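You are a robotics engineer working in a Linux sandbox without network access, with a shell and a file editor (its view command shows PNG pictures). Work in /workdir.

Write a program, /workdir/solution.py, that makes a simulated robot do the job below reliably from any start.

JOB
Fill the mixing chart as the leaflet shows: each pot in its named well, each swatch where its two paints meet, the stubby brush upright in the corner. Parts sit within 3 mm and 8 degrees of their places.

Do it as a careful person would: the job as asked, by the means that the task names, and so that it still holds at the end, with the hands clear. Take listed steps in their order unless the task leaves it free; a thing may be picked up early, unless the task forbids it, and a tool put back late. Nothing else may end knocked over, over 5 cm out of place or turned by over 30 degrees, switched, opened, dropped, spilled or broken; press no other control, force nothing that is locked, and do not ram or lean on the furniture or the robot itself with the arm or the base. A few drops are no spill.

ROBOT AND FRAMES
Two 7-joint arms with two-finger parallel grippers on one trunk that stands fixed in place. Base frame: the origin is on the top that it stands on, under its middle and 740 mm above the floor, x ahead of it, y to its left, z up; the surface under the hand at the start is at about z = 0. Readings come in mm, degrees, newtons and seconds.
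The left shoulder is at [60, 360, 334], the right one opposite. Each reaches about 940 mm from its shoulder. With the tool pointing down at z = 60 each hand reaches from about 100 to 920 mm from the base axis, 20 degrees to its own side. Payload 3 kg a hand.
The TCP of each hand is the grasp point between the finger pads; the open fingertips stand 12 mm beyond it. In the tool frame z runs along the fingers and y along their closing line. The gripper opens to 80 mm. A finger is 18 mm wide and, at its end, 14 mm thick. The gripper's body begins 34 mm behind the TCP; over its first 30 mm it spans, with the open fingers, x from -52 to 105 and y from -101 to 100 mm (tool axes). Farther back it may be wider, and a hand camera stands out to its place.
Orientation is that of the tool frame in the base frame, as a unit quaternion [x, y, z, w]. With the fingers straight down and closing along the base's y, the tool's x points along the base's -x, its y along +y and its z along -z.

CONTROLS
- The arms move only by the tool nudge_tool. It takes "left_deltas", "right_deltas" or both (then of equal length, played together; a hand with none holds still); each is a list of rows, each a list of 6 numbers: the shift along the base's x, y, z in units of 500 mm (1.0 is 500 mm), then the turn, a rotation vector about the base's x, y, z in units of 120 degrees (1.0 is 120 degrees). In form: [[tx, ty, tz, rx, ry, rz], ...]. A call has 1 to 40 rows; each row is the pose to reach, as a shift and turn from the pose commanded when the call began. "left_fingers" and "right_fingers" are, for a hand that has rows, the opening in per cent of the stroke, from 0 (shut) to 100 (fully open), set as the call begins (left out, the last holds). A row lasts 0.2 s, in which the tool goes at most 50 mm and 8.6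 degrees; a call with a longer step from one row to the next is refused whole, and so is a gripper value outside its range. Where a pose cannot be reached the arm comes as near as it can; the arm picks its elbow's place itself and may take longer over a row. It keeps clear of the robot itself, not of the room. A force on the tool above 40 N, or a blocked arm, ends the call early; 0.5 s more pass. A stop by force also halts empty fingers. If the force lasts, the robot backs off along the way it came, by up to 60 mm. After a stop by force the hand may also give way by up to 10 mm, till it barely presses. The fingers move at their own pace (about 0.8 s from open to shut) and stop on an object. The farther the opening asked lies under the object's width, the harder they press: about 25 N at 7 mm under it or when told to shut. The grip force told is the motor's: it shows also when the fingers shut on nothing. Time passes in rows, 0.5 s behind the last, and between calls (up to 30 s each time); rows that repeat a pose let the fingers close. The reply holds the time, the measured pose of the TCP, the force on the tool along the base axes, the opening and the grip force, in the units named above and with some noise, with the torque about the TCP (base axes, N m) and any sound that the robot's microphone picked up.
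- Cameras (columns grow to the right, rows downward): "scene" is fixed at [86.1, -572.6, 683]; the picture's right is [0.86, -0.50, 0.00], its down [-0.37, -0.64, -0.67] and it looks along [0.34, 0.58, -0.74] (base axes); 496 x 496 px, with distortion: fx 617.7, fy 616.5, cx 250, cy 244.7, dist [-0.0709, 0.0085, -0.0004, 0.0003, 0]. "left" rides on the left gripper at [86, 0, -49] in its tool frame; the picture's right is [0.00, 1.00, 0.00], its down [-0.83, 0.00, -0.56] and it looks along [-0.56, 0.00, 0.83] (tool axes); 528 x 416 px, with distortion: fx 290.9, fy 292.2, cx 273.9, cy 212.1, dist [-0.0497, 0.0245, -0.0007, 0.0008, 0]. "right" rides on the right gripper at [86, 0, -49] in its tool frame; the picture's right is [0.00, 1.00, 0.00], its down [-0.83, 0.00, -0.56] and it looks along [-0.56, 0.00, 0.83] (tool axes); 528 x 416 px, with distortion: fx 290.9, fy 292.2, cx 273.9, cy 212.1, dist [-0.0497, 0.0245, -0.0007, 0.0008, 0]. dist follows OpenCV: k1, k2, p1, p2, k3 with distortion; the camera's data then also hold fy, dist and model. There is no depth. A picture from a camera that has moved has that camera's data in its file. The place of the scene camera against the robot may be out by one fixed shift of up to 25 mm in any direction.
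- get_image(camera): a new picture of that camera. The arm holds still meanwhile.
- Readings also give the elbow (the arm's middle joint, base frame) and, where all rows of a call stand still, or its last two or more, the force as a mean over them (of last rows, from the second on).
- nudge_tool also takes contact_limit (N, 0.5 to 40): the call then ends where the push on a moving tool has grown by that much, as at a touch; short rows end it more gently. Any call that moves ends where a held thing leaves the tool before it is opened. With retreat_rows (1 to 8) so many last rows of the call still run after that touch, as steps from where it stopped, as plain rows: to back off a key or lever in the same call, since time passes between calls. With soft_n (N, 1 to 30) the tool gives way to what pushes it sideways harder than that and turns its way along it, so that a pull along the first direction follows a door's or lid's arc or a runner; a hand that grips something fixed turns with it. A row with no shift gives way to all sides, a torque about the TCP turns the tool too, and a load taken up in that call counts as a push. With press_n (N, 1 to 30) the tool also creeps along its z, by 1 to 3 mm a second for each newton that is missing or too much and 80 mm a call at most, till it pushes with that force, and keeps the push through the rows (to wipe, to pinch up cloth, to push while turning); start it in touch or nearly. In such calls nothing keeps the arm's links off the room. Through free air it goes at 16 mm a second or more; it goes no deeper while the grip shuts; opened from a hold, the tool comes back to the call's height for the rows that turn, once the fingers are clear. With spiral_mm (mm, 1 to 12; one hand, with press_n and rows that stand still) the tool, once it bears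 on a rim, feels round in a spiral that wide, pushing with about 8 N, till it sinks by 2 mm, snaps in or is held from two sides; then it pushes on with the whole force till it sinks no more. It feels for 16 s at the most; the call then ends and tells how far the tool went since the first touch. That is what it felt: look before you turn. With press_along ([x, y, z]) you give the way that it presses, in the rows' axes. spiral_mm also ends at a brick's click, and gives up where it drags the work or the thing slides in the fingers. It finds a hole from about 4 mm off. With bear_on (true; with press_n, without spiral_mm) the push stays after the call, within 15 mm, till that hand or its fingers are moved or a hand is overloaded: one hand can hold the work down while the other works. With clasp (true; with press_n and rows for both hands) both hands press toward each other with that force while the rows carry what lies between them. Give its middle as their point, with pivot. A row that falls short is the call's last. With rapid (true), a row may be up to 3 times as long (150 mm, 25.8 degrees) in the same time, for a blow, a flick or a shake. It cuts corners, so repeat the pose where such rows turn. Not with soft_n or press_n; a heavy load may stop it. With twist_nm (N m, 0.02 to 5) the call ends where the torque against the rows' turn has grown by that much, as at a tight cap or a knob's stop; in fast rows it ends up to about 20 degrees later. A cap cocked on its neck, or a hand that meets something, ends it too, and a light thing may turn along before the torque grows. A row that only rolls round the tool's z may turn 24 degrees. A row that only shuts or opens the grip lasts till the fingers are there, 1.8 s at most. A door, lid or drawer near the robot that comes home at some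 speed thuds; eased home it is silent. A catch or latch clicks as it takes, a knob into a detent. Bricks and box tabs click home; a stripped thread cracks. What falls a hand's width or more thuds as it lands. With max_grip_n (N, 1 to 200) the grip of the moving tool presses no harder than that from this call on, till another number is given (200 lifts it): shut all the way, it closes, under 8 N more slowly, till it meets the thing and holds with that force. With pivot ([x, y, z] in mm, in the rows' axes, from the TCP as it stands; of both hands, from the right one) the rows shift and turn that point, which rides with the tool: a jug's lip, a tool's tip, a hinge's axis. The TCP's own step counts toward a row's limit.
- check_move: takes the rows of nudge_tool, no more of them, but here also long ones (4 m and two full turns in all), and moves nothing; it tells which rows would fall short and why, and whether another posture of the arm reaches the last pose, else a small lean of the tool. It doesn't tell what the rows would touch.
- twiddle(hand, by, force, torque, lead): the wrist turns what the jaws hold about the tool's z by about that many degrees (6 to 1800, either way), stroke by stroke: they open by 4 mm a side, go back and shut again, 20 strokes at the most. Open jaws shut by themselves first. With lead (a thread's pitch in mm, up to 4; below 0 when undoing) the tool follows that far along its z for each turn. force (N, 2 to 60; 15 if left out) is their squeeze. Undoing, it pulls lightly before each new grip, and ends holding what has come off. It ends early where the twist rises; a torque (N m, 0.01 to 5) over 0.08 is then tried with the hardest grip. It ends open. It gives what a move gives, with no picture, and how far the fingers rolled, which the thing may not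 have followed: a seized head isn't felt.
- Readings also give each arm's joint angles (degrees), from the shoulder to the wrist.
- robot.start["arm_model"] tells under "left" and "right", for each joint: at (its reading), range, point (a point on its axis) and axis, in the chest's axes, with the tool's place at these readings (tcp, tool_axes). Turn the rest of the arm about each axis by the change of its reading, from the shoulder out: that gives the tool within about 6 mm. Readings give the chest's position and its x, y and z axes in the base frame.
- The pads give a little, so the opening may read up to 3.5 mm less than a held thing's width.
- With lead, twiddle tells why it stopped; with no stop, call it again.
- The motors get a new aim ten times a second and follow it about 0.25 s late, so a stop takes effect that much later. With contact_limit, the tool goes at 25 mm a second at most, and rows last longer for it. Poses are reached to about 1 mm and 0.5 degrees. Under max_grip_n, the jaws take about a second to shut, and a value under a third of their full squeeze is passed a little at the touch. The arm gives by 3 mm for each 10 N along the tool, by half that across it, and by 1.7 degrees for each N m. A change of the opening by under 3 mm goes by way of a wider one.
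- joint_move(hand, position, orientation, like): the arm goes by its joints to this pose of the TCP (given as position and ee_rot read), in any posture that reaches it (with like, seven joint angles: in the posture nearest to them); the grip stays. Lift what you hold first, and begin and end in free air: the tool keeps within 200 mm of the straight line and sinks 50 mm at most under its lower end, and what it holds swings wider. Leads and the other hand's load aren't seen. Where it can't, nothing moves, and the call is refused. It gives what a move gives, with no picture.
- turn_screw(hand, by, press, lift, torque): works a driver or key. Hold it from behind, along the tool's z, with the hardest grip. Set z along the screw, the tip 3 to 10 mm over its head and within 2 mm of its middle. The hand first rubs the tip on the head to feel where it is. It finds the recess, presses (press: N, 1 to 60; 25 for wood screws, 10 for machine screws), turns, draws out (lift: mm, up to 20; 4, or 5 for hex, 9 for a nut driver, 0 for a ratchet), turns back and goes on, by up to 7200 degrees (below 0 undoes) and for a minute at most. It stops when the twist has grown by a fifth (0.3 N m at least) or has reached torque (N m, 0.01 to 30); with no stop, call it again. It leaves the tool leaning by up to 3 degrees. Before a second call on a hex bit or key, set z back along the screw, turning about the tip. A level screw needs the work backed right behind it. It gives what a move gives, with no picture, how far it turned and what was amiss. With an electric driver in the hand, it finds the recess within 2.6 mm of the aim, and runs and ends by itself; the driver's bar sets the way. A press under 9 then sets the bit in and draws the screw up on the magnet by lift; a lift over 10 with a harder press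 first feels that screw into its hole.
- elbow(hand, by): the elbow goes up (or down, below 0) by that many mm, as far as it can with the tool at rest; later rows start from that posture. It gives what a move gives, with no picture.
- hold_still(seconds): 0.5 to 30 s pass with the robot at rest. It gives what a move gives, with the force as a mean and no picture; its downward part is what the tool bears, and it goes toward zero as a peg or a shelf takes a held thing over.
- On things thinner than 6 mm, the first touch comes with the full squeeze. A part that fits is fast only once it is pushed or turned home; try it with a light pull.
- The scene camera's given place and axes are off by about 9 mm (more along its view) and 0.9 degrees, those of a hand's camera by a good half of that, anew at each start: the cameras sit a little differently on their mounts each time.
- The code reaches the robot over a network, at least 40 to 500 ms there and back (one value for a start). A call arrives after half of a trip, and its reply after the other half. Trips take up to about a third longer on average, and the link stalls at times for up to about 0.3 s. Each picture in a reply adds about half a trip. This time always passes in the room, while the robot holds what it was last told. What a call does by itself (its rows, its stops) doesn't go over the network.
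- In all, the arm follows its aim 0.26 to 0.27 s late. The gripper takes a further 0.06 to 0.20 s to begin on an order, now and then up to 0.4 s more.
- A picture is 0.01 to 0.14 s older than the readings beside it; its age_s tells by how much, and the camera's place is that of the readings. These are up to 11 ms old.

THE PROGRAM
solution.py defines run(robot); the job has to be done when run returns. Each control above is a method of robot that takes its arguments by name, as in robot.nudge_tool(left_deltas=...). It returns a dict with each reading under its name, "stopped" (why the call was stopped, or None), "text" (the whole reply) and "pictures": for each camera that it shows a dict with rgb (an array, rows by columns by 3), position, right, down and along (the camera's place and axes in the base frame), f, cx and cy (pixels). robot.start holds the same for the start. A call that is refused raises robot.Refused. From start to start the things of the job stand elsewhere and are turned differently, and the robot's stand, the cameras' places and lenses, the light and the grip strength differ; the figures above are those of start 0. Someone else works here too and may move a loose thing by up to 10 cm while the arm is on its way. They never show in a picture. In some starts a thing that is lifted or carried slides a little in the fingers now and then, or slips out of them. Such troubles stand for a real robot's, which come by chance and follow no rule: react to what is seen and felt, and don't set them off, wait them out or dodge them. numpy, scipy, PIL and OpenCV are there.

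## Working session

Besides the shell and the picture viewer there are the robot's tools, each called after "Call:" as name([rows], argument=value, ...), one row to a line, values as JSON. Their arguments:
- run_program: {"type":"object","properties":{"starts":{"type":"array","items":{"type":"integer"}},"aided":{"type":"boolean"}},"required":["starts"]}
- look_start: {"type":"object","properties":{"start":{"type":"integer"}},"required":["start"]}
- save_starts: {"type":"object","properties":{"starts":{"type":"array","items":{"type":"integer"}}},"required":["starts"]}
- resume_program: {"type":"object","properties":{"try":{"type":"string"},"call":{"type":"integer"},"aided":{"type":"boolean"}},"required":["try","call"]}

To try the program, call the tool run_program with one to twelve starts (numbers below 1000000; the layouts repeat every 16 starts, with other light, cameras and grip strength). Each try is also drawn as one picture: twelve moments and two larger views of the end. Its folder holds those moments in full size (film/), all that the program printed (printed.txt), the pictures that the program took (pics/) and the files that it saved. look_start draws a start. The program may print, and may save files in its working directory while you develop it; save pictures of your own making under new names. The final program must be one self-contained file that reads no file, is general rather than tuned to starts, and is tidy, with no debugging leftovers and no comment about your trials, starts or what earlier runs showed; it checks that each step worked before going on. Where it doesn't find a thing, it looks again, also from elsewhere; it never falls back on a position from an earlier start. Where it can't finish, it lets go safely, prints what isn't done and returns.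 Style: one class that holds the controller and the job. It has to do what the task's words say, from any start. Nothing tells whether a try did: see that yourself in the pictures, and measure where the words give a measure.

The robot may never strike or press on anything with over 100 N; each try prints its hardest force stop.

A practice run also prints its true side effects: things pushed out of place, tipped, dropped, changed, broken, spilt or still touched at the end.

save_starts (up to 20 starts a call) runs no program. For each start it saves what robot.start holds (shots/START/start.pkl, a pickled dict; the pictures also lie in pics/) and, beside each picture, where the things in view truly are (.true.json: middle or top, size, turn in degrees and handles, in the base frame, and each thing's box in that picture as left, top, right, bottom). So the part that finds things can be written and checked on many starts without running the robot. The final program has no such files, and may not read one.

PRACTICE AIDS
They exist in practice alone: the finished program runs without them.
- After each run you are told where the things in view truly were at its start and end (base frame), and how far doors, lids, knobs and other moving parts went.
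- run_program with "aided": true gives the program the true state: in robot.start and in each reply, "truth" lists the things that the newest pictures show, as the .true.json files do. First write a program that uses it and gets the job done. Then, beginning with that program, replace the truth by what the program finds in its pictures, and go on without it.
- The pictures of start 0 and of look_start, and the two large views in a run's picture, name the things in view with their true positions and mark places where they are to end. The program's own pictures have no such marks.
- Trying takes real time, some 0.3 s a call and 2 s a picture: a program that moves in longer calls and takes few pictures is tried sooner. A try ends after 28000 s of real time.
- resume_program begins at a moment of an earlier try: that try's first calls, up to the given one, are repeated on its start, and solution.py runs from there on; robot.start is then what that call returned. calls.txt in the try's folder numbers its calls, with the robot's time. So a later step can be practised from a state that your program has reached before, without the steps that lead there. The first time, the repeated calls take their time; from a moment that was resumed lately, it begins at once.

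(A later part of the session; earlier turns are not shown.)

View /workdir/pics/hands_left.png

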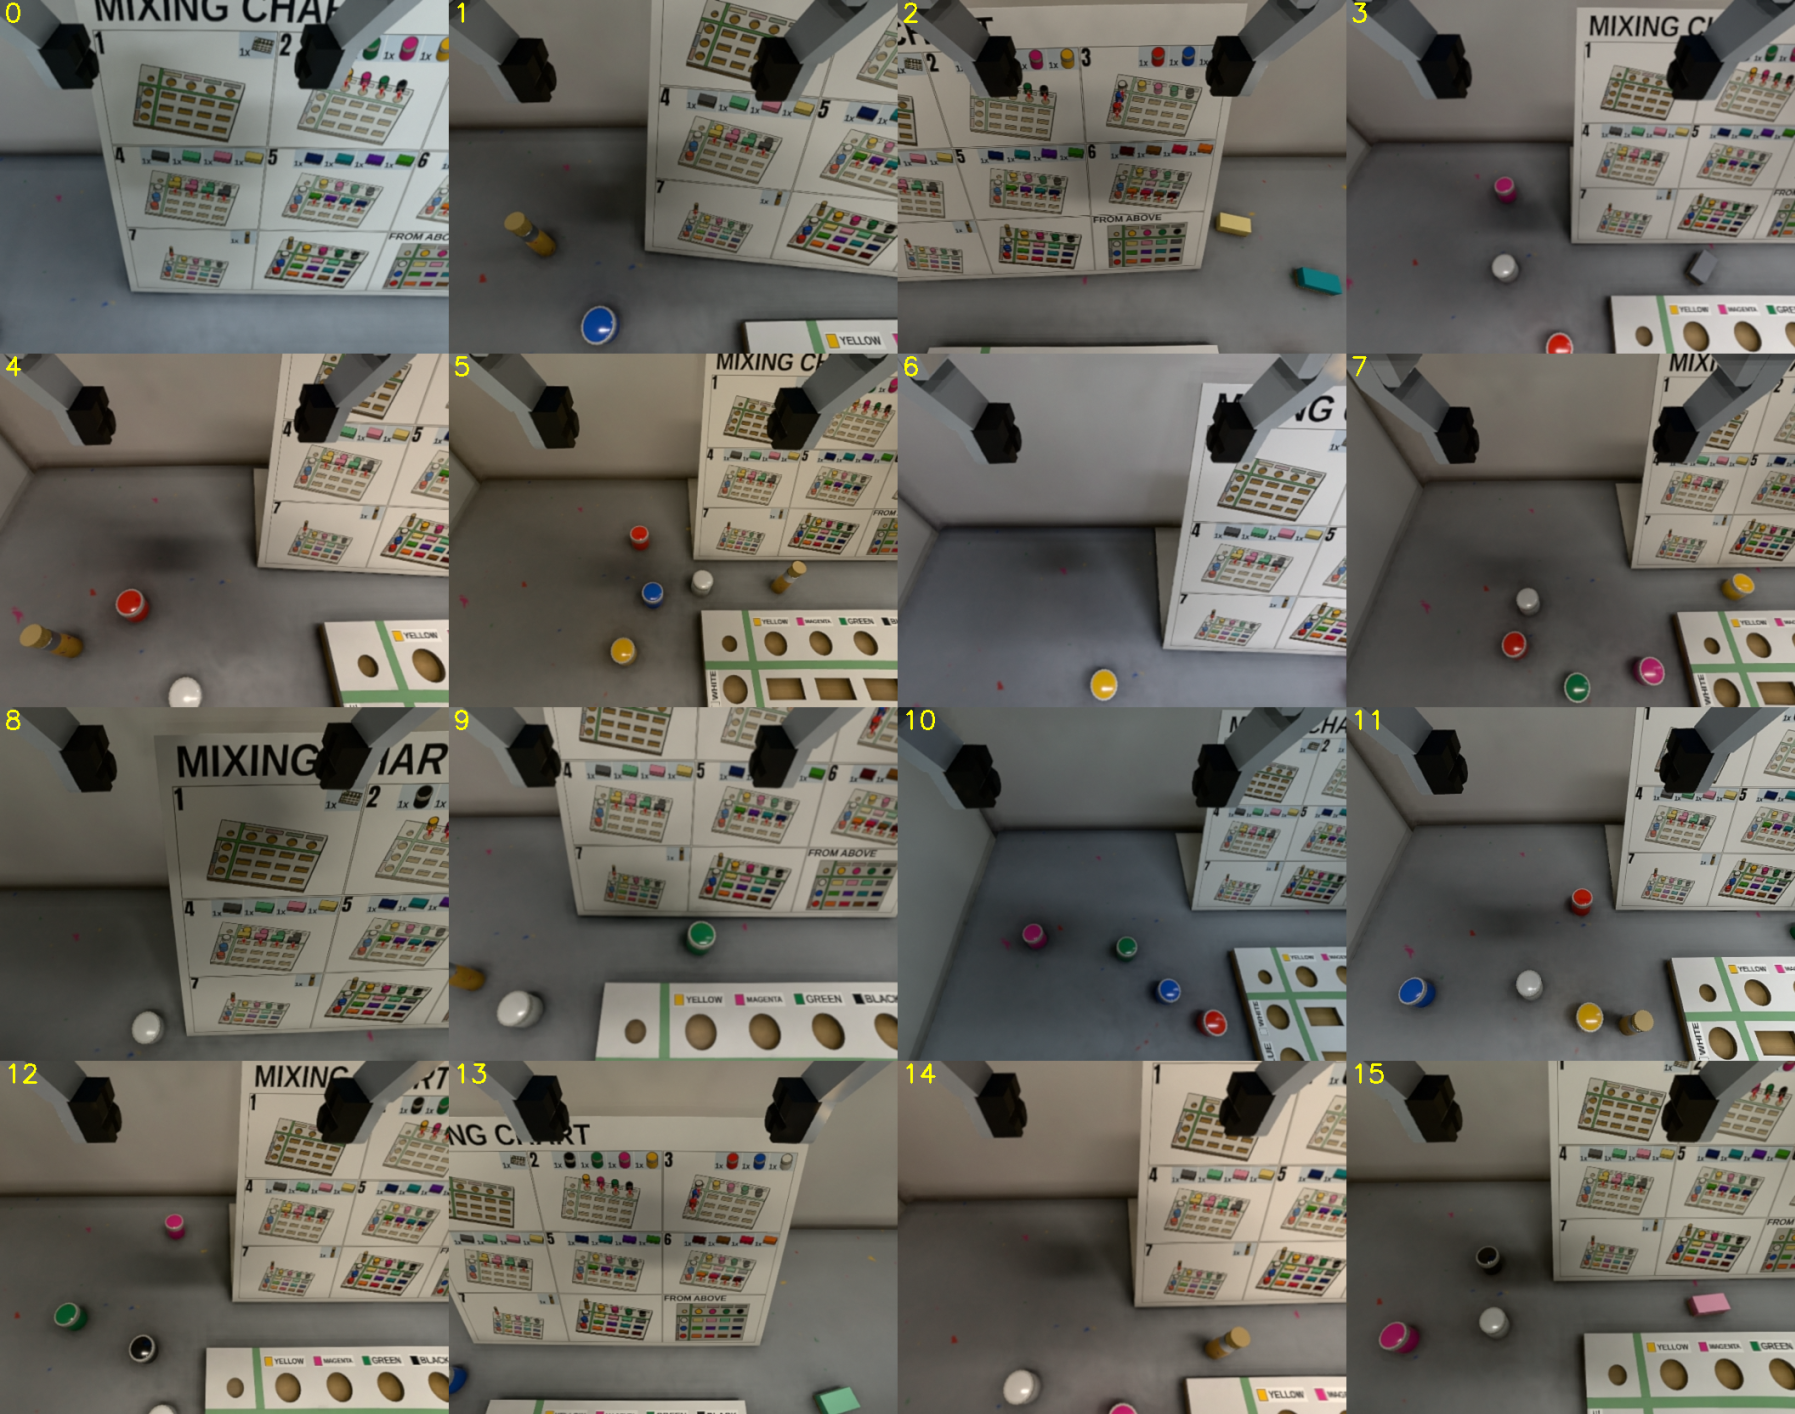

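View /workdir/runs/002_start1/pics/000_scene.png

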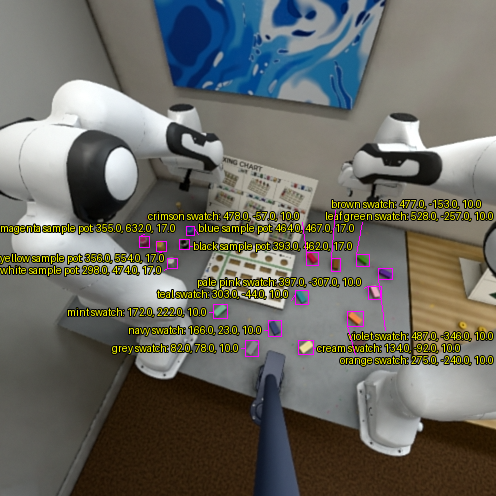

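```bash
cd /workdir; cat > solution.py <<'EOF'
import numpy as np, time, os, pickle
from scipy.spatial.transform import Rotation as Rot
DOWN=Rot.from_quat([0,1,0,0])
def run(robot):
    print(os.getcwd(), os.listdir('.'), os.path.exists('/workdir/solution.py'))
    print([a for a in dir(robot) if not a.startswith('_')])
    print(robot.start.get('truth'))
    st={'r':robot.start}
    cmd={h:(np.array(robot.start[h+'_position']),Rot.from_quat(robot.start[h+'_ee_rot'])) for h in ('left','right')}
    log=[]
    def go(h,p,yaw=0,tilt=0,**k):
        R=Rot.from_euler('z',yaw,degrees=True)*Rot.from_euler('y',tilt,degrees=True)*DOWN
        p0,R0=cmd[h]
        d=np.array(p,float)-p0; w=(R*R0.inv()).as_rotvec(degrees=True)
        n=int(max(1,np.ceil(np.linalg.norm(d)/45),np.ceil(np.linalg.norm(w)/8)))
        rows=[list(d*(i+1)/n/500)+list(w*(i+1)/n/120) for i in range(n)]
        t=time.time()
        r=robot.nudge_tool(**{h+'_deltas':rows},**k)
        cmd[h]=(np.array(p,float),R)
        print('go',h,p,yaw,tilt,'real',time.time()-t,list(r['pictures'].keys()) if 'pictures' in r else None)
        print(r['text'])
        log.append(dict(r))
        return r
    go('left',[400,450,300])
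    go('right',[330,130,300],0,20)
    r=robot.get_image(camera='right'); print(r['text'], list(r.keys()))
    go('right',[330,130,180],0,30)
    go('right',[330,130,100],0,0)
    go('right',[450,130,150],0,-20)
    go('right',[470,130,250],0,-25)
    go('right',[330,130,300],0,0)
    r=robot.check_move(right_deltas=[[-0.5,-0.2,-0.5,0,0,0]]); print(r)
    go('right',[330,-130,120],0,0)
    go('right',[400,-130,60],0,0)
    go('left',[330,420,120],0,0)
    go('left',[380,420,70],0,0,left_fingers=40)
    pickle.dump(log,open('log.pkl','wb'))
EOF
```

```text
(no output)
```

Call:
run_program(starts=[0], aided=true)

```text
start 0: the program ran to its end; ended at 19 s after 13 calls; force stops 0; side effects: none; picture: runs/003_start0/film.png
truly, at the start (base frame, mm): yellow sample pot middle [359.0, 428.0, 17.0], turned -100.0 degrees; green sample pot middle [208.0, 467.0, 17.0], turned -47.0 degrees; black sample pot middle [428.0, 469.0, 17.0], turned -155.0 degrees; white sample pot middle [311.0, 374.0, 17.0], turned -149.0 degrees; blue sample pot middle [435.0, 374.0, 17.0], turned 80.0 degrees; red sample pot middle [368.0, 489.0, 17.0], turned -121.0 degrees; cream swatch middle [185.0, -203.0, 10.0], turned -21.0 degrees; pale pink swatch middle [380.0, -300.0, 10.0], turned 59.0 degrees; mint swatch middle [452.0, -195.0, 10.0], turned -137.0 degrees; grey swatch middle [386.0, -108.0, 10.0], turned -108.0 degrees; leaf green swatch middle [652.0, -74.0, 10.0], turned 120.0 degrees; violet swatch middle [273.0, -138.0, 10.0], turned 173.0 degrees; teal swatch middle [183.0, -58.0, 10.0], turned -142.0 degrees; navy swatch middle [485.0, -132.0, 10.0], turned 10.0 degrees; orange swatch middle [521.0, -224.0, 10.0], turned -164.0 degrees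; crimson swatch middle [228.0, -289.0, 10.0], turned 40.0 degrees
truly, at the end (base frame, mm): yellow sample pot middle [359.0, 428.0, 17.0], turned -100.0 degrees; white sample pot middle [311.0, 374.0, 17.0], turned -149.0 degrees; red sample pot middle [368.0, 489.0, 17.0], turned -121.0 degrees; pale pink swatch middle [380.0, -300.0, 10.0], turned 59.0 degrees; mint swatch middle [452.0, -195.0, 10.0], turned -137.0 degrees; grey swatch middle [443.0, -82.0, 10.0], turned -114.0 degrees; leaf green swatch middle [652.0, -74.0, 10.0], turned 120.0 degrees; violet swatch middle [273.0, -138.0, 10.0], turned 173.0 degrees; teal swatch middle [183.0, -58.0, 10.0], turned -142.0 degrees; navy swatch middle [485.0, -132.0, 10.0], turned 10.0 degrees; orange swatch middle [521.0, -224.0, 10.0], turned -164.0 degrees; crimson swatch middle [228.0, -289.0, 10.0], turned 40.0 degrees; brown swatch middle [285.0, -44.0, 10.0], turned 171.0 degrees; maroon swatch middle [343.0, -235.0, 10.0], turned -20.0 degrees; stubby brush middle [488.0, 565.0, 40.0], turned -79.0 degrees; mixing chart board middle [351.0, 170.0, 11.0], turned -90.0 degrees
60.0]
chest position: [-0.1, 0.1, 334.0]
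chest axes: [[1.0, 0.0, 0.0], [0.0, 1.0, 0.0], [0.0, 0.0, 1.0]]
go right [400, -130, 60] 0 0 real 0.615607500076294 []
t: 14.9
left_position: [400.8, 449.8, 303.7]
left_ee_rot: [0.0, 1.0, 0.0, 0.0]
left_contact_force: [0.6, 0.0, -0.1]
left_ft_torque: [0.0, 0.0, 0.0]
left_width: 80.1
left_grip_force: 0.0
left_joint angles: [-5.8, -33.8, -8.7, 155.2, -5.7, 58.4, -10.0]
left_elbow: [-51.0, 364.4, 642.6]
right_position: [399.4, -129.1, 62.1]
right_ee_rot: [0.0, 1.0, -0.001, -0.002]
right_contact_force: [1.2, -0.5, 0.1]
right_ft_torque: [-0.01, -0.02, -0.02]
right_width: 79.9
right_grip_force: 0.1
right_joint angles: [44.1, 13.3, -8.2, 153.0, 7.8, 14.2, 28.6]
right_elbow: [177.5, -263.2, 623.5]
right joints allow a turn about the tool's z of: [130.0, -290.0]
chest position: [-0.1, 0.1, 334.0]
chest axes: [[1.0, 0.0, 0.0], [0.0, 1.0, 0.0], [0.0, 0.0, 1.0]]
go left [330, 420, 120] 0 0 real 0.9963264465332031 []
t: 17.4
left_position: [334.0, 417.6, 120.3]
left_ee_rot: [0.0, 1.0, 0.001, 0.001]
left_contact_force: [0.7, -0.7, -0.4]
left_ft_torque: [0.03, 0.0, 0.02]
left_width: 80.1
left_grip_force: 0.1
left_joint angles: [33.7, -27.8, -62.9, 173.8, -53.7, 31.0, 23.1]
left_elbow: [6.1, 485.7, 632.7]
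right_position: [399.3, -129.1, 62.1]
right_ee_rot: [0.0, 1.0, -0.001, -0.001]
right_contact_force: [0.4, -0.6, 0.2]
right_ft_torque: [0.02, 0.0, 0.03]
right_width: 79.9
right_grip_force: 0.0
right_joint angles: [44.3, 13.3, -8.3, 153.1, 7.6, 13.9, 28.8]
right_elbow: [175.9, -260.6, 624.1]
left joints allow a turn about the tool's z of: [10.0, -90.0]
chest position: [-0.1, 0.1, 334.0]
chest axes: [[1.0, 0.0, 0.0], [0.0, 1.0, 0.0], [0.0, 0.0, 1.0]]
go left [380, 420, 70] 0 0 real 0.9973113536834717 []
t: 19.3
left_position: [382.4, 421.4, 70.3]
left_ee_rot: [0.0, 1.0, 0.002, 0.0]
left_contact_force: [-0.7, -0.6, -0.4]
left_ft_torque: [0.01, 0.0, 0.0]
left_width: 31.6
left_grip_force: 0.0
left_joint angles: [114.1, -5.9, -132.3, 166.9, -26.8, 10.1, 8.1]
left_elbow: [152.3, 413.3, 645.0]
right_position: [399.4, -129.5, 62.3]
right_ee_rot: [0.0, 1.0, -0.001, -0.001]
right_contact_force: [0.4, 0.5, 0.4]
right_ft_torque: [0.01, 0.02, 0.02]
right_width: 79.9
right_grip_force: 0.0
right_joint angles: [44.2, 13.3, -8.3, 153.1, 7.6, 14.0, 28.7]
right_elbow: [178.9, -262.4, 621.7]
left joints allow a turn about the tool's z of: [250.0, -120.0]
chest position: [-0.1, 0.1, 334.0]
chest axes: [[1.0, 0.0, 0.0], [0.0, 1.0, 0.0], [0.0, 0.0, 1.0]]
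```

```bash
cd /workdir; ls -R runs/003_start0; cat runs/003_start0/calls.txt; cut -c1-600 runs/003_start0/printed.txt | grep -v "^chest\|^left_\(con\|ft\|wid\|grip\|ee\)\|^right_\(ft\|wid\|grip\)" | head -150
```

```text
runs/003_start0:
calls.txt
film
film.png
log.pkl
pics
printed.txt
solution.py

runs/003_start0/film:
00_0s.png
01_0s.png
02_6s.png
03_6s.png
04_6s.png
05_11s.png
06_11s.png
07_17s.png
08_17s.png
09_17s.png
10_19s.png
11_19s.png

runs/003_start0/pics:
000_left.json
000_left.png
000_right.json
000_right.png
000_scene.json
000_scene.png
003_right.json
003_right.png
1 1.7 s nudge_tool
2 4.0 s nudge_tool
3 4.2 s get_image
4 5.5 s nudge_tool
5 7.2 s nudge_tool
6 8.5 s nudge_tool
7 9.7 s nudge_tool
8 11.2 s nudge_tool
9 11.4 s check_move
10 13.6 s nudge_tool
11 14.9 s nudge_tool
12 17.4 s nudge_tool
13 19.3 s nudge_tool
/workdir/runs/003_start0 ['.link', 'solution.py', 'printed.txt', 'pics'] True
['Refused', 'start']
[{'name': 'yellow sample pot', 'centre': [359.0, 428.0, 17.0], 'size': [30.0, 30.0, 35.0], 'yaw': -100.0, 'tilt': 0, 'foot_top_z': [0.0, 35.0]}, {'name': 'green sample pot', 'centre': [208.0, 467.0, 17.0], 'size': [30.0, 30.0, 35.0], 'yaw': -47.0, 'tilt': 0, 'foot_top_z': [0.0, 35.0]}, {'name': 'black sample pot', 'centre': [428.0, 469.0, 17.0], 'size': [30.0, 30.0, 35.0], 'yaw': -155.0, 'tilt': 0, 'foot_top_z': [0.0, 35.0]}, {'name': 'white sample pot', 'centre': [311.0, 374.0, 17.0], 'size': [30.0, 30.0, 35.0], 'yaw': -149.0, 'tilt': 0, 'foot_top_z': [0.0, 35.0]}, {'name': 'blue sample pot',
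go left [400, 450, 300] 0 0 real 0.868748664855957 []
t: 1.7
left_position: [400.4, 449.6, 303.5]
left_joint angles: [-5.7, -34.0, -8.9, 155.4, -5.6, 58.2, -10.2]
left_elbow: [-49.5, 358.9, 640.7]
right_position: [544.5, -130.5, 307.9]
right_ee_rot: [0.0, 1.0, 0.0, 0.0]
right_contact_force: [-0.2, -0.6, 0.4]
right_joint angles: [20.3, -0.5, 5.1, 122.9, 0.1, 57.6, 25.3]
right_elbow: [130.1, -325.2, 652.8]
left joints allow a turn about the tool's z of: [250.0, -190.0]
go right [330, 130, 300] 0 20 real 1.0141534805297852 []
t: 4.0
left_position: [400.7, 449.9, 303.7]
left_joint angles: [-5.8, -33.8, -8.8, 155.2, -5.7, 58.4, -10.1]
left_elbow: [-51.0, 364.4, 642.6]
right_position: [328.7, 129.1, 301.5]
right_ee_rot: [-0.002, 0.985, -0.001, -0.171]
right_contact_force: [0.3, 0.9, -0.5]
right_joint angles: [36.1, 10.3, 21.2, 109.8, 13.3, 72.1, 51.7]
right_elbow: [149.2, -258.9, 633.1]
right joints allow a turn about the tool's z of: [70.0, -260.0]
taken ['stopped', 'text', 'taken', 'truth', 'pictures']
go right [330, 130, 180] 0 30 real 0.5410046577453613 []
t: 5.5
left_position: [400.8, 449.6, 303.7]
left_joint angles: [-5.8, -33.8, -8.7, 155.2, -5.7, 58.4, -10.0]
left_elbow: [-51.0, 364.4, 642.6]
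right_position: [328.2, 130.2, 180.3]
right_ee_rot: [0.001, 0.966, 0.002, -0.26]
right_contact_force: [-0.6, -0.1, -0.5]
right_joint angles: [34.8, 23.9, 21.1, 110.9, 17.8, 65.3, 45.3]
right_elbow: [207.1, -220.6, 591.6]
right joints allow a turn about the tool's z of: [80.0, -300.0]
go right [330, 130, 100] 0 0 real 0.9504261016845703 []
t: 7.2
left_position: [400.7, 449.7, 303.6]
left_joint angles: [-5.8, -33.8, -8.8, 155.2, -5.7, 58.4, -10.1]
left_elbow: [-51.0, 364.4, 642.6]
right_position: [330.0, 129.5, 97.5]
right_ee_rot: [0.001, 1.0, 0.0, 0.001]
right_contact_force: [1.4, -0.6, 0.0]
right_joint angles: [50.1, 24.0, 10.6, 125.2, -8.3, 31.4, 67.0]
right_elbow: [178.8, -193.0, 592.3]
right joints allow a turn about the tool's z of: [90.0, -310.0]
go right [450, 130, 150] 0 -20 real 0.5147852897644043 []
t: 8.5
left_position: [400.9, 449.5, 303.7]
left_joint angles: [-5.8, -33.8, -8.7, 155.2, -5.7, 58.4, -10.0]
left_elbow: [-51.0, 364.4, 642.6]
right_position: [452.2, 129.7, 145.0]
right_ee_rot: [-0.001, 0.985, -0.001, 0.173]
right_contact_force: [-0.1, -1.0, -0.1]
right_joint angles: [56.9, 24.6, -4.4, 117.8, -30.1, 28.9, 78.4]
right_elbow: [178.7, -192.7, 584.7]
right joints allow a turn about the tool's z of: [90.0, -300.0]
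go right [470, 130, 250] 0 -25 real 0.5034863948822021 []
t: 9.7
left_position: [400.8, 449.6, 303.7]
left_joint angles: [-5.8, -33.8, -8.8, 155.2, -5.7, 58.4, -10.1]
left_elbow: [-51.0, 364.4, 642.6]
right_position: [470.1, 127.8, 249.0]
right_ee_rot: [-0.001, 0.976, -0.001, 0.216]
right_contact_force: [-0.2, -0.7, 0.5]
right_joint angles: [57.4, 14.9, -4.8, 116.2, -31.3, 37.6, 76.0]
right_elbow: [152.2, -228.2, 620.1]
right joints allow a turn about the tool's z of: [90.0, -290.0]
go right [330, 130, 300] 0 0 real 0.6891934871673584 []
t: 11.2
left_position: [400.8, 449.6, 303.7]
left_joint angles: [-5.8, -33.8, -8.8, 155.2, -5.7, 58.4, -10.1]
left_elbow: [-51.0, 364.4, 642.6]
right_position: [331.2, 128.4, 301.6]
right_ee_rot: [0.001, 1.0, 0.002, 0.004]
right_contact_force: [-0.1, 0.5, -0.4]
right_joint angles: [56.4, 3.4, 4.7, 119.1, -0.6, 57.1, 61.5]
right_elbow: [108.4, -271.3, 644.0]
right joints allow a turn about the tool's z of: [50.0, -270.0]
{'stopped': None, 'text': "right hand would fall short: row 1 (row 1: the arm would meet the robot's body; short by 9.0 mm and 0.0 degrees; no clear posture reaches the last pose from here; it does with the tool turned by [-11.0, 11.0, 0.0] degrees about the base axes)", 'right hand would fall short': "row 1 (row 1: the arm would meet the robot's body; short by 9.0 mm and 0.0 degrees; no clear posture reaches the last pose from here; it does with the tool turned by [-11.0, 11.0, 0.0] degrees about the base axes)", 'truth': [{'name': 'yellow sample pot', 'centre': [359.0, 428.0, 17.0], 'size': 
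go right [330, -130, 120] 0 0 real 0.8820745944976807 []
t: 13.6
left_position: [400.8, 449.6, 303.7]
left_joint angles: [-5.8, -33.8, -8.8, 155.2, -5.7, 58.4, -10.1]
left_elbow: [-51.0, 364.4, 642.6]
right_position: [328.0, -130.3, 123.9]
right_ee_rot: [0.0, 1.0, 0.0, -0.001]
right_contact_force: [-0.2, -0.2, 0.4]
right_joint angles: [44.8, -6.4, -4.5, 164.7, -1.1, 21.7, 41.3]
right_elbow: [96.4, -334.7, 657.8]
right joints allow a turn about the tool's z of: [80.0, -260.0]
go right [400, -130, 60] 0 0 real 0.615607500076294 []
t: 14.9
left_position: [400.8, 449.8, 303.7]
left_joint angles: [-5.8, -33.8, -8.7, 155.2, -5.7, 58.4, -10.0]
left_elbow: [-51.0, 364.4, 642.6]
right_position: [399.4, -129.1, 62.1]
right_ee_rot: [0.0, 1.0, -0.001, -0.002]
right_contact_force: [1.2, -0.5, 0.1]
right_joint angles: [44.1, 13.3, -8.2, 153.0, 7.8, 14.2, 28.6]
right_elbow: [177.5, -263.2, 623.5]
right joints allow a turn about the tool's z of: [130.0, -290.0]
go left [330, 420, 120] 0 0 real 0.9963264465332031 []
t: 17.4
left_position: [334.0, 417.6, 120.3]
left_joint angles: [33.7, -27.8, -62.9, 173.8, -53.7, 31.0, 23.1]
left_elbow: [6.1, 485.7, 632.7]
right_position: [399.3, -129.1, 62.1]
right_ee_rot: [0.0, 1.0, -0.001, -0.001]
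right_contact_force: [0.4, -0.6, 0.2]
right_joint angles: [44.3, 13.3, -8.3, 153.1, 7.6, 13.9, 28.8]
right_elbow: [175.9, -260.6, 624.1]
left joints allow a turn about the tool's z of: [10.0, -90.0]
go left [380, 420, 70] 0 0 real 0.9973113536834717 []
t: 19.3
left_position: [382.4, 421.4, 70.3]
left_joint angles: [114.1, -5.9, -132.3, 166.9, -26.8, 10.1, 8.1]
left_elbow: [152.3, 413.3, 645.0]
right_position: [399.4, -129.5, 62.3]
right_ee_rot: [0.0, 1.0, -0.001, -0.001]
right_contact_force: [0.4, 0.5, 0.4]
right_joint angles: [44.2, 13.3, -8.3, 153.1, 7.6, 14.0, 28.7]
right_elbow: [178.9, -262.4, 621.7]
left joints allow a turn about the tool's z of: [250.0, -120.0]
```

View /workdir/runs/003_start0/film.png

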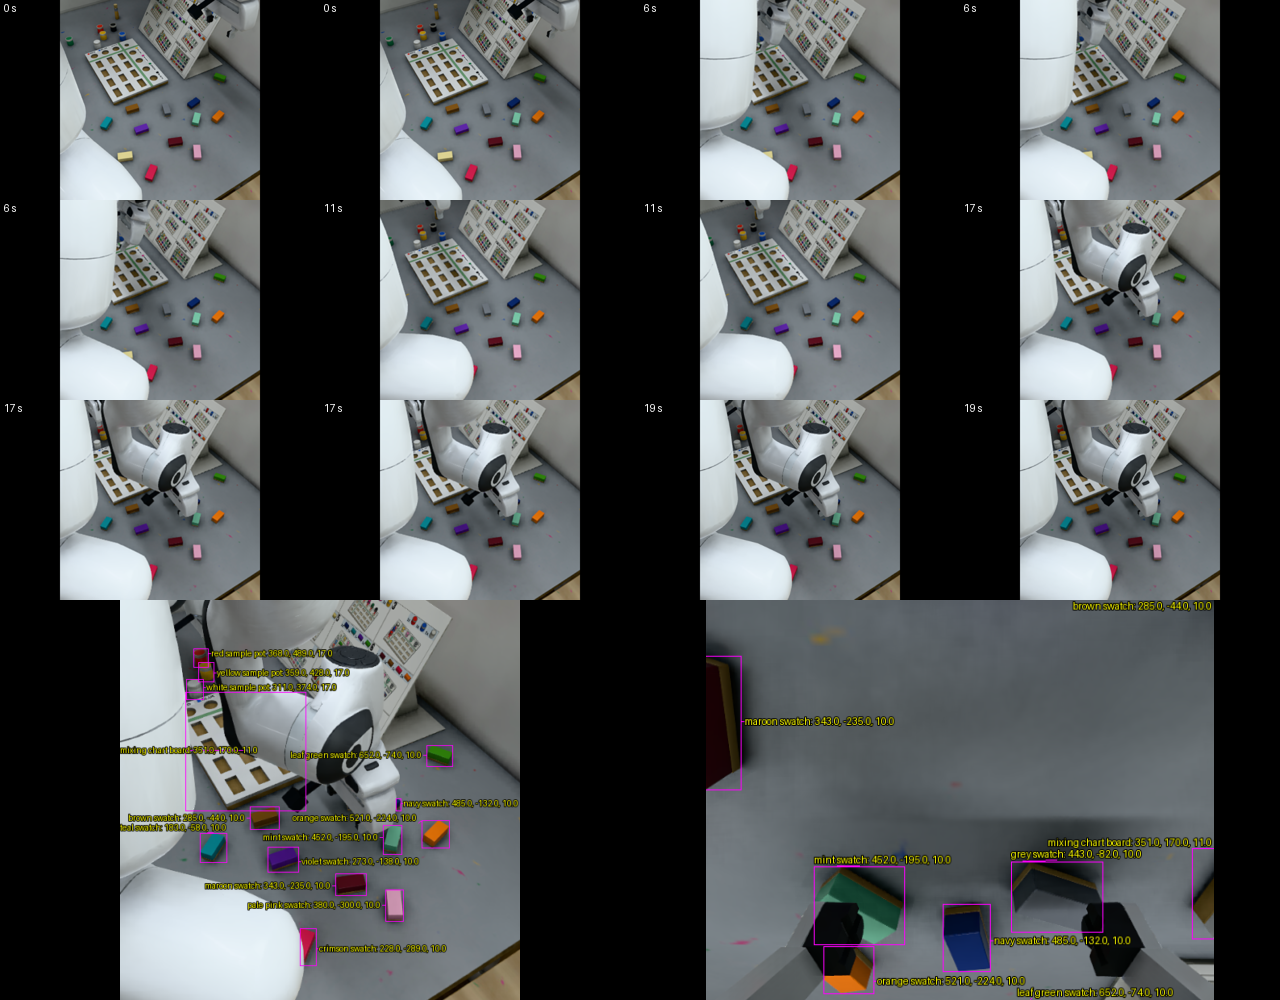

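```bash
cd /workdir; cat > solution.py <<'EOF'
import numpy as np, time, os, pickle
from scipy.spatial.transform import Rotation as Rot
DOWN=Rot.from_quat([0,1,0,0])
def run(robot):
    cmd={h:(np.array(robot.start[h+'_position']),Rot.from_quat(robot.start[h+'_ee_rot'])) for h in ('left','right')}
    log=[]
    def go(h,p,yaw=0,tilt=0,**k):
        R=Rot.from_euler('z',yaw,degrees=True)*Rot.from_euler('y',tilt,degrees=True)*DOWN
        p0,R0=cmd[h]
        d=np.array(p,float)-p0; w=(R*R0.inv()).as_rotvec(degrees=True)
        n=int(max(1,np.ceil(np.linalg.norm(d)/45),np.ceil(np.linalg.norm(w)/8)))
        rows=[list(d*(i+1)/n/500)+list(w*(i+1)/n/120) for i in range(n)]
        r=robot.nudge_tool(**{h+'_deltas':rows},**k)
        cmd[h]=(np.array(p,float),R)
        def show(r):
            Rm=Rot.from_quat(r[h+'_ee_rot'])
            print('   t',r['t'],'err',np.round(np.array(r[h+'_position'])-p,1),np.round((Rm*R.inv()).as_rotvec(degrees=True),2),r[h+'_joint angles'],r['stopped'])
        print('go',h,p,yaw,tilt); show(r)
        r=robot.hold_still(seconds=0.5); show(r)
        r=robot.hold_still(seconds=1.0); show(r)
        t=time.time()
        im=robot.get_image(camera=h)
        print('   img real',time.time()-t, im['truth'] and [x for x in im['truth'] if 'board' in x['name'] or 'brush' in x['name'] or 'leaf' in x['name'] and 'green' not in x['name']])
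        log.append((h,dict(r),dict(im)))
        return r
    go('left',[400,480,300])
    go('right',[330,170,300],0,25)
    go('right',[350,170,200],0,34)
    go('right',[350,170,130],0,34)
    go('right',[300,170,120],0,0)
    go('right',[470,170,200],0,-25)
    go('right',[490,100,140],0,-30)
    go('right',[490,240,140],0,-30)
    go('right',[380,170,200],0,0)
    go('right',[350,170,200],60,20)
    go('right',[350,170,200],-60,20)
    go('right',[300,-130,300],0,20)
    go('right',[300,-130,100],0,20)
    go('right',[273,-138,60],0,0)
    go('right',[273,-138,140],0,0)
    go('left',[400,480,200],0,20)
    go('left',[440,540,110],0,0)
    go('left',[340,430,90],0,0)
    pickle.dump(log,open('log.pkl','wb'))
EOF
```

```text
(no output)
```

Call:
run_program(starts=[0], aided=true)

```text
start 0: the program ran to its end; ended at 89 s after 72 calls; force stops 0; side effects: none; picture: runs/004_start0/film.png
truly, at the start (base frame, mm): yellow sample pot middle [359.0, 428.0, 17.0], turned -100.0 degrees; green sample pot middle [208.0, 467.0, 17.0], turned -47.0 degrees; black sample pot middle [428.0, 469.0, 17.0], turned -155.0 degrees; white sample pot middle [311.0, 374.0, 17.0], turned -149.0 degrees; blue sample pot middle [435.0, 374.0, 17.0], turned 80.0 degrees; red sample pot middle [368.0, 489.0, 17.0], turned -121.0 degrees; cream swatch middle [185.0, -203.0, 10.0], turned -21.0 degrees; pale pink swatch middle [380.0, -300.0, 10.0], turned 59.0 degrees; mint swatch middle [452.0, -195.0, 10.0], turned -137.0 degrees; grey swatch middle [386.0, -108.0, 10.0], turned -108.0 degrees; leaf green swatch middle [652.0, -74.0, 10.0], turned 120.0 degrees; violet swatch middle [273.0, -138.0, 10.0], turned 173.0 degrees; teal swatch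 middle [183.0, -58.0, 10.0], turned -142.0 degrees; navy swatch middle [485.0, -132.0, 10.0], turned 10.0 degrees; orange swatch middle [521.0, -224.0, 10.0], turned -164.0 degrees; crimson swatch middle [228.0, -289.0, 10.0], turned 40.0 degrees
truly, at the end (base frame, mm): yellow sample pot middle [359.0, 428.0, 17.0], turned -100.0 degrees; magenta sample pot middle [131.0, 110.0, 17.0], turned -86.0 degrees; black sample pot middle [428.0, 469.0, 17.0], turned -155.0 degrees; white sample pot middle [311.0, 374.0, 17.0], turned -149.0 degrees; blue sample pot middle [435.0, 374.0, 17.0], turned 80.0 degrees; red sample pot middle [368.0, 489.0, 17.0], turned -121.0 degrees; cream swatch middle [185.0, -203.0, 10.0], turned -21.0 degrees; pale pink swatch middle [380.0, -300.0, 10.0], turned 59.0 degrees; mint swatch middle [452.0, -195.0, 10.0], turned -137.0 degrees; grey swatch middle [386.0, -108.0, 10.0], turned -108.0 degrees; leaf green swatch middle [652.0, -74.0, 10.0], turned 120.0 degrees; violet swatch middle [273.0, -138.0, 10.0], turned 173.0 degrees; teal swatch middle [183.0, -58.0, 10.0], turned -142.0 degrees; navy swatch middle [485.0, -132.0, 10.0], turned 10.0 degrees; orange swatch middle [521.0, -224.0, 10.0], turned -164.0 degrees; crimson swatch middle [228.0, -289.0, 10.0], turned 40.0 degrees
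00] 0 20
   t 57.5 err [ 1.2 -1.2  1.6] [ 0.32 -0.3  -0.17] [36.9, -26.8, 0.1, 148.6, 12.5, 74.3, 31.9] None
   t 58.6 err [ 1.  -1.2  1.5] [ 0.11 -0.08 -0.02] [36.9, -26.6, 0.1, 148.4, 12.4, 74.6, 32.0] None
   t 60.3 err [ 1.  -1.2  1.5] [ 0.11 -0.08 -0.02] [36.9, -26.6, 0.1, 148.4, 12.4, 74.6, 32.0] None
   img real 0.8158860206604004 []
go right [300, -130, 100] 0 20
   t 62.2 err [-1.6  0.7  2.4] [ 0.09  0.04 -0.13] [38.2, 0.3, 2.0, 157.6, 20.5, 39.4, 22.4] None
   t 63.4 err [-1.7  0.7  2.5] [ 0.11 -0.08 -0.02] [38.2, 0.2, 2.1, 157.7, 20.5, 39.2, 22.4] None
   t 65.0 err [-1.7  0.7  2.5] [ 0.11 -0.08 -0.02] [38.2, 0.2, 2.1, 157.7, 20.5, 39.2, 22.4] None
   img real 0.6002771854400635 []
go right [273, -138, 60] 0 0
   t 66.5 err [-1.   0.8  1.1] [-0.11 -0.11  0.23] [45.7, 3.9, 0.2, 171.1, -2.0, 5.0, 47.8] None
   t 67.7 err [-1.2  0.5  0.9] [-0.11  0.    0.23] [45.4, 4.0, 0.7, 171.1, -1.4, 5.0, 47.2] None
   t 69.3 err [-1.2  0.5  0.9] [-0.11  0.    0.23] [45.4, 4.0, 0.6, 171.1, -1.4, 5.0, 47.2] None
   img real 0.5611886978149414 []
go right [273, -138, 140] 0 0
   t 70.6 err [-1.6 -0.2  0.4] [ 0.   -0.11  0.23] [47.5, -18.0, -1.4, 172.9, -1.3, 25.0, 47.2] None
   t 71.7 err [-1.4  0.2  0.3] [-0.11  0.    0.23] [47.6, -17.9, -1.5, 172.8, -1.3, 25.2, 47.1] None
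   t 73.4 err [-1.4  0.2  0.3] [-0.11  0.    0.23] [47.6, -17.9, -1.5, 172.8, -1.3, 25.2, 47.1] None
   img real 0.5403449535369873 []
go left [400, 480, 200] 0 20
   t 74.9 err [-0.3 -2.6  2.9] [ 0.15 -0.08  0.21] [-6.9, -10.0, -9.8, 148.3, -8.3, 61.0, -10.8] None
   t 76.0 err [-0.3 -2.6  2.4] [ 0.15 -0.19  0.21] [-6.9, -10.0, -9.8, 148.3, -8.2, 60.8, -10.8] None
   t 77.7 err [-0.3 -2.5  2.4] [ 0.15 -0.19  0.21] [-6.9, -10.0, -9.8, 148.3, -8.2, 60.8, -10.8] None
   img real 0.7983274459838867 []
go left [440, 540, 110] 0 0
   t 79.2 err [-1.4 -0.4 -0.5] [ 0.    0.34 -0.11] [-10.4, 5.3, -14.3, 152.6, 3.1, 22.5, -27.6] None
   t 80.3 err [-1.2  0.   0.1] [0.23 0.11 0.  ] [-10.4, 5.3, -14.4, 152.7, 2.9, 22.3, -27.4] None
   t 82.0 err [-1.2  0.   0. ] [0.23 0.11 0.  ] [-10.4, 5.3, -14.4, 152.7, 2.9, 22.3, -27.4] None
   img real 0.5765872001647949 []
go left [340, 430, 90] 0 0
   t 86.1 err [ 0.4  0.3 -0.8] [ 0.23 -0.11  0.11] [97.6, 45.5, -87.2, 168.0, 81.1, 45.9, -65.6] None
   t 87.2 err [ 0.9  0.6 -0.8] [0. 0. 0.] [97.3, 45.4, -87.2, 167.8, 80.8, 46.1, -65.6] None
   t 88.9 err [ 0.9  0.6 -0.8] [0. 0. 0.] [97.3, 45.4, -87.2, 167.8, 80.8, 46.1, -65.6] None
   img real 0.5760900974273682 []
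```

```bash
cd /workdir; head -60 runs/004_start0/printed.txt | cut -c1-400; ls runs/004_start0/pics | grep png | tr '\n' ' '; cat > mont.py <<'EOF'
import sys,cv2,numpy as np,os
def mont(files,out,cols=3,scale=1.0,flip=True):
    ims=[]
    for f in files:
        im=cv2.imread(f)
        if flip and 'scene' not in f: im=im[::-1,::-1].copy()
        im=cv2.resize(im,(int(528*scale),int(416*scale)),interpolation=cv2.INTER_CUBIC if scale>1 else cv2.INTER_AREA)
        cv2.putText(im,os.path.basename(f)[:-4],(4,16),0,.5,(0,255,255),1)
        ims.append(im)
    while len(ims)%cols: ims.append(np.zeros_like(ims[0]))
    cv2.imwrite(out,np.vstack([np.hstack(ims[i:i+cols]) for i in range(0,len(ims),cols)]))
if __name__=='__main__':
    mont(sys.argv[4:],sys.argv[1],int(sys.argv[2]),float(sys.argv[3]))
EOF
python3 mont.py pics/m.png 3 1.2 $(ls runs/004_start0/pics/*.png | grep -v /000 | head -9);python3 mont.py pics/m2.png 3 1.2 $(ls runs/004_start0/pics/*.png | grep -v /000 | tail -9)
```

```text
go left [400, 480, 300] 0 0
   t 2.0 err [-0.2 -1.7  0.6] [-0.11 -0.23  0.  ] [-7.8, -32.3, -11.3, 154.4, -6.9, 57.4, -13.6] None
   t 3.1 err [ 0.7 -2.   0.4] [0. 0. 0.] [-7.8, -32.1, -11.1, 154.3, -7.0, 57.5, -13.4] None
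   t 4.7 err [ 0.7 -2.   0.4] [0. 0. 0.] [-7.8, -32.1, -11.1, 154.3, -7.0, 57.5, -13.4] None
   img real 0.6612310409545898 []
go right [330, 170, 300] 0 25
   t 8.2 err [-2.3 -2.3  1.3] [-0.14 -0.04 -0.09] [37.4, 18.1, 21.7, 99.9, 15.0, 77.0, 53.8] None
   t 9.4 err [-2.3 -2.3  1.3] [-0.14 -0.04 -0.09] [37.5, 18.1, 21.7, 99.9, 15.0, 77.0, 53.8] None
   t 11.0 err [-2.3 -2.3  1.3] [-0.14 -0.04 -0.09] [37.5, 18.1, 21.7, 99.9, 15.0, 77.0, 53.8] None
   img real 0.6616637706756592 []
go right [350, 170, 200] 0 34
   t 13.3 err [-2.4  0.4  0.7] [-0.18 -0.03 -0.19] [35.8, 31.0, 21.0, 97.2, 17.6, 74.3, 48.2] None
   t 14.5 err [-2.3  0.3  0.7] [-0.18 -0.03 -0.19] [35.8, 31.0, 21.0, 97.2, 17.6, 74.3, 48.2] None
   t 16.1 err [-2.3  0.3  0.7] [-0.18 -0.03 -0.19] [35.8, 31.0, 21.0, 97.2, 17.6, 74.3, 48.2] None
   img real 0.560096263885498 []
go right [350, 170, 130] 0 34
   t 17.4 err [0.9 0.4 0. ] [-0.03  0.08 -0.11] [36.6, 37.7, 20.0, 97.6, 16.5, 67.8, 45.8] None
   t 18.6 err [0.8 0.2 0.1] [ 0.08 -0.03 -0.14] [36.6, 37.6, 20.0, 97.8, 16.6, 67.7, 45.8] None
   t 20.2 err [0.8 0.2 0.1] [ 0.08 -0.03 -0.14] [36.6, 37.6, 20.0, 97.8, 16.6, 67.7, 45.8] None
   img real 0.5755438804626465 []
go right [300, 170, 120] 0 0
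   t 22.1 err [0.1 0.7 0.2] [ 0.   -0.11  0.11] [55.5, 24.1, 10.2, 120.4, -7.2, 36.1, 70.5] None
   t 23.3 err [0.  0.6 0. ] [-0.11  0.    0.11] [55.5, 24.1, 10.2, 120.4, -7.1, 36.2, 70.4] None
   t 24.9 err [0.  0.6 0. ] [-0.11  0.    0.11] [55.5, 24.1, 10.2, 120.4, -7.1, 36.2, 70.4] None
   img real 0.7610013484954834 []
go right [470, 170, 200] 0 -25
   t 26.8 err [ 0.4 -0.4  1. ] [-0.02  0.18  0.11] [59.4, 24.4, -4.9, 109.3, -31.9, 36.0, 79.5] None
   t 28.0 err [ 0.5 -0.2  1.1] [0.09 0.04 0.14] [59.5, 24.4, -5.0, 109.4, -32.1, 35.8, 79.6] None
   t 29.6 err [ 0.5 -0.1  1.1] [0.09 0.04 0.14] [59.5, 24.4, -5.0, 109.4, -32.1, 35.8, 79.6] None
   img real 0.5796167850494385 []
go right [490, 100, 140] 0 -30
   t 31.1 err [ 1.6 -0.6  0.9] [0.22 0.09 0.06] [61.2, 25.4, -14.2, 119.8, -47.7, 22.0, 92.0] None
   t 32.3 err [ 1.8 -0.4  1.3] [0.11 0.2  0.03] [61.1, 25.4, -14.0, 119.7, -47.5, 22.2, 91.8] None
   t 33.9 err [ 1.8 -0.4  1.2] [0.11 0.2  0.03] [61.1, 25.4, -14.0, 119.7, -47.5, 22.2, 91.8] None
   img real 0.6053051948547363 []
go right [490, 240, 140] 0 -30
   t 35.6 err [-1.4 -0.3  2.1] [-0.11  0.34 -0.03] [63.1, 40.7, -6.6, 92.6, -36.5, 36.6, 86.4] None
   t 36.8 err [-1.5 -0.5  1.9] [0.11 0.2  0.03] [63.1, 40.6, -6.8, 92.8, -36.7, 36.2, 86.6] None
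   t 38.4 err [-1.5 -0.5  1.9] [0.11 0.2  0.03] [63.1, 40.6, -6.8, 92.8, -36.7, 36.2, 86.6] None
   img real 0.5619628429412842 []
go right [380, 170, 200] 0 0
   t 40.2 err [-2.2  1.   1.1] [0.11 0.   0.23] [48.1, 21.0, 11.7, 110.8, -5.5, 48.6, 62.5] None
   t 41.3 err [-2.7  1.4  1. ] [0.   0.23 0.23] [48.1, 21.1, 11.8, 110.7, -5.4, 48.8, 62.5] None
   t 43.0 err [-2.7  1.4  1. ] [0.   0.23 0.23] [48.1, 21.1, 11.8, 110.7, -5.4, 48.8, 62.5] None
   img real 0.7990427017211914 []
go right [350, 170, 200] 60 20
   t 45.5 err [ 1.2 -1.4  0.3] [ 0.17 -0.09  0.05] [43.4, 30.8, 21.1, 94.6, -9.6, 76.6, 7.5] None
   t 46.6 err [ 1.3 -1.4  0.4] [ 0.23 -0.08 -0.32] [43.4, 30.7, 21.0, 94.6, -9.5, 76.6, 7.7] None
   t 48.3 err [ 1.3 -1.4  0.4] [ 0.23 -0.08 -0.32] [43.4, 30.7, 21.0, 94.6, -9.5, 76.6, 7.7] None
   img real 0.7847084999084473 []
go right [350, 170, 200] -60 20
   t 52.2 err [-0.5  0.1  0.5] [ 0.13  0.02 -0.22] [47.1, 16.1, 12.0, 121.4, 25.0, 35.6, 99.1] None
   t 53.4 err [-0.4  0.1  0.4] [0.06 0.04 0.05] [47.0, 16.1, 12.1, 121.4, 24.9, 35.7, 98.8] None
   t 55.0 err [-0.4  0.1  0.5] [0.06 0.04 0.05] [47.0, 16.1, 12.1, 121.4, 24.9, 35.7, 98.8] None
   img real 0.7813920974731445 []
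go right [300, -130, 300] 0 20
   t 57.5 err [ 1.2 -1.2  1.6] [ 0.32 -0.3  -0.17] [36.9, -26.8, 0.1, 148.6, 12.5, 74.3, 31.9] None
   t 58.6 err [ 1.  -1.2  1.5] [ 0.11 -0.08 -0.02] [36.9, -26.6, 0.1, 148.4, 12.4, 74.6, 32.0] None
   t 60.3 err [ 1.  -1.2  1.5] [ 0.11 -0.08 -0.02] [36.9, -26.6, 0.1, 148.4, 12.4, 74.6, 32.0] None
   img real 0.8158860206604004 []
000_left.png 000_right.png 000_scene.png 004_left.png 009_right.png 014_right.png 019_right.png 024_right.png 028_right.png 033_right.png 038_right.png 043_right.png 048_right.png 053_right.png 058_right.png 062_right.png 067_right.png 072_right.png 077_left.png 081_left.png 086_left.png 
```

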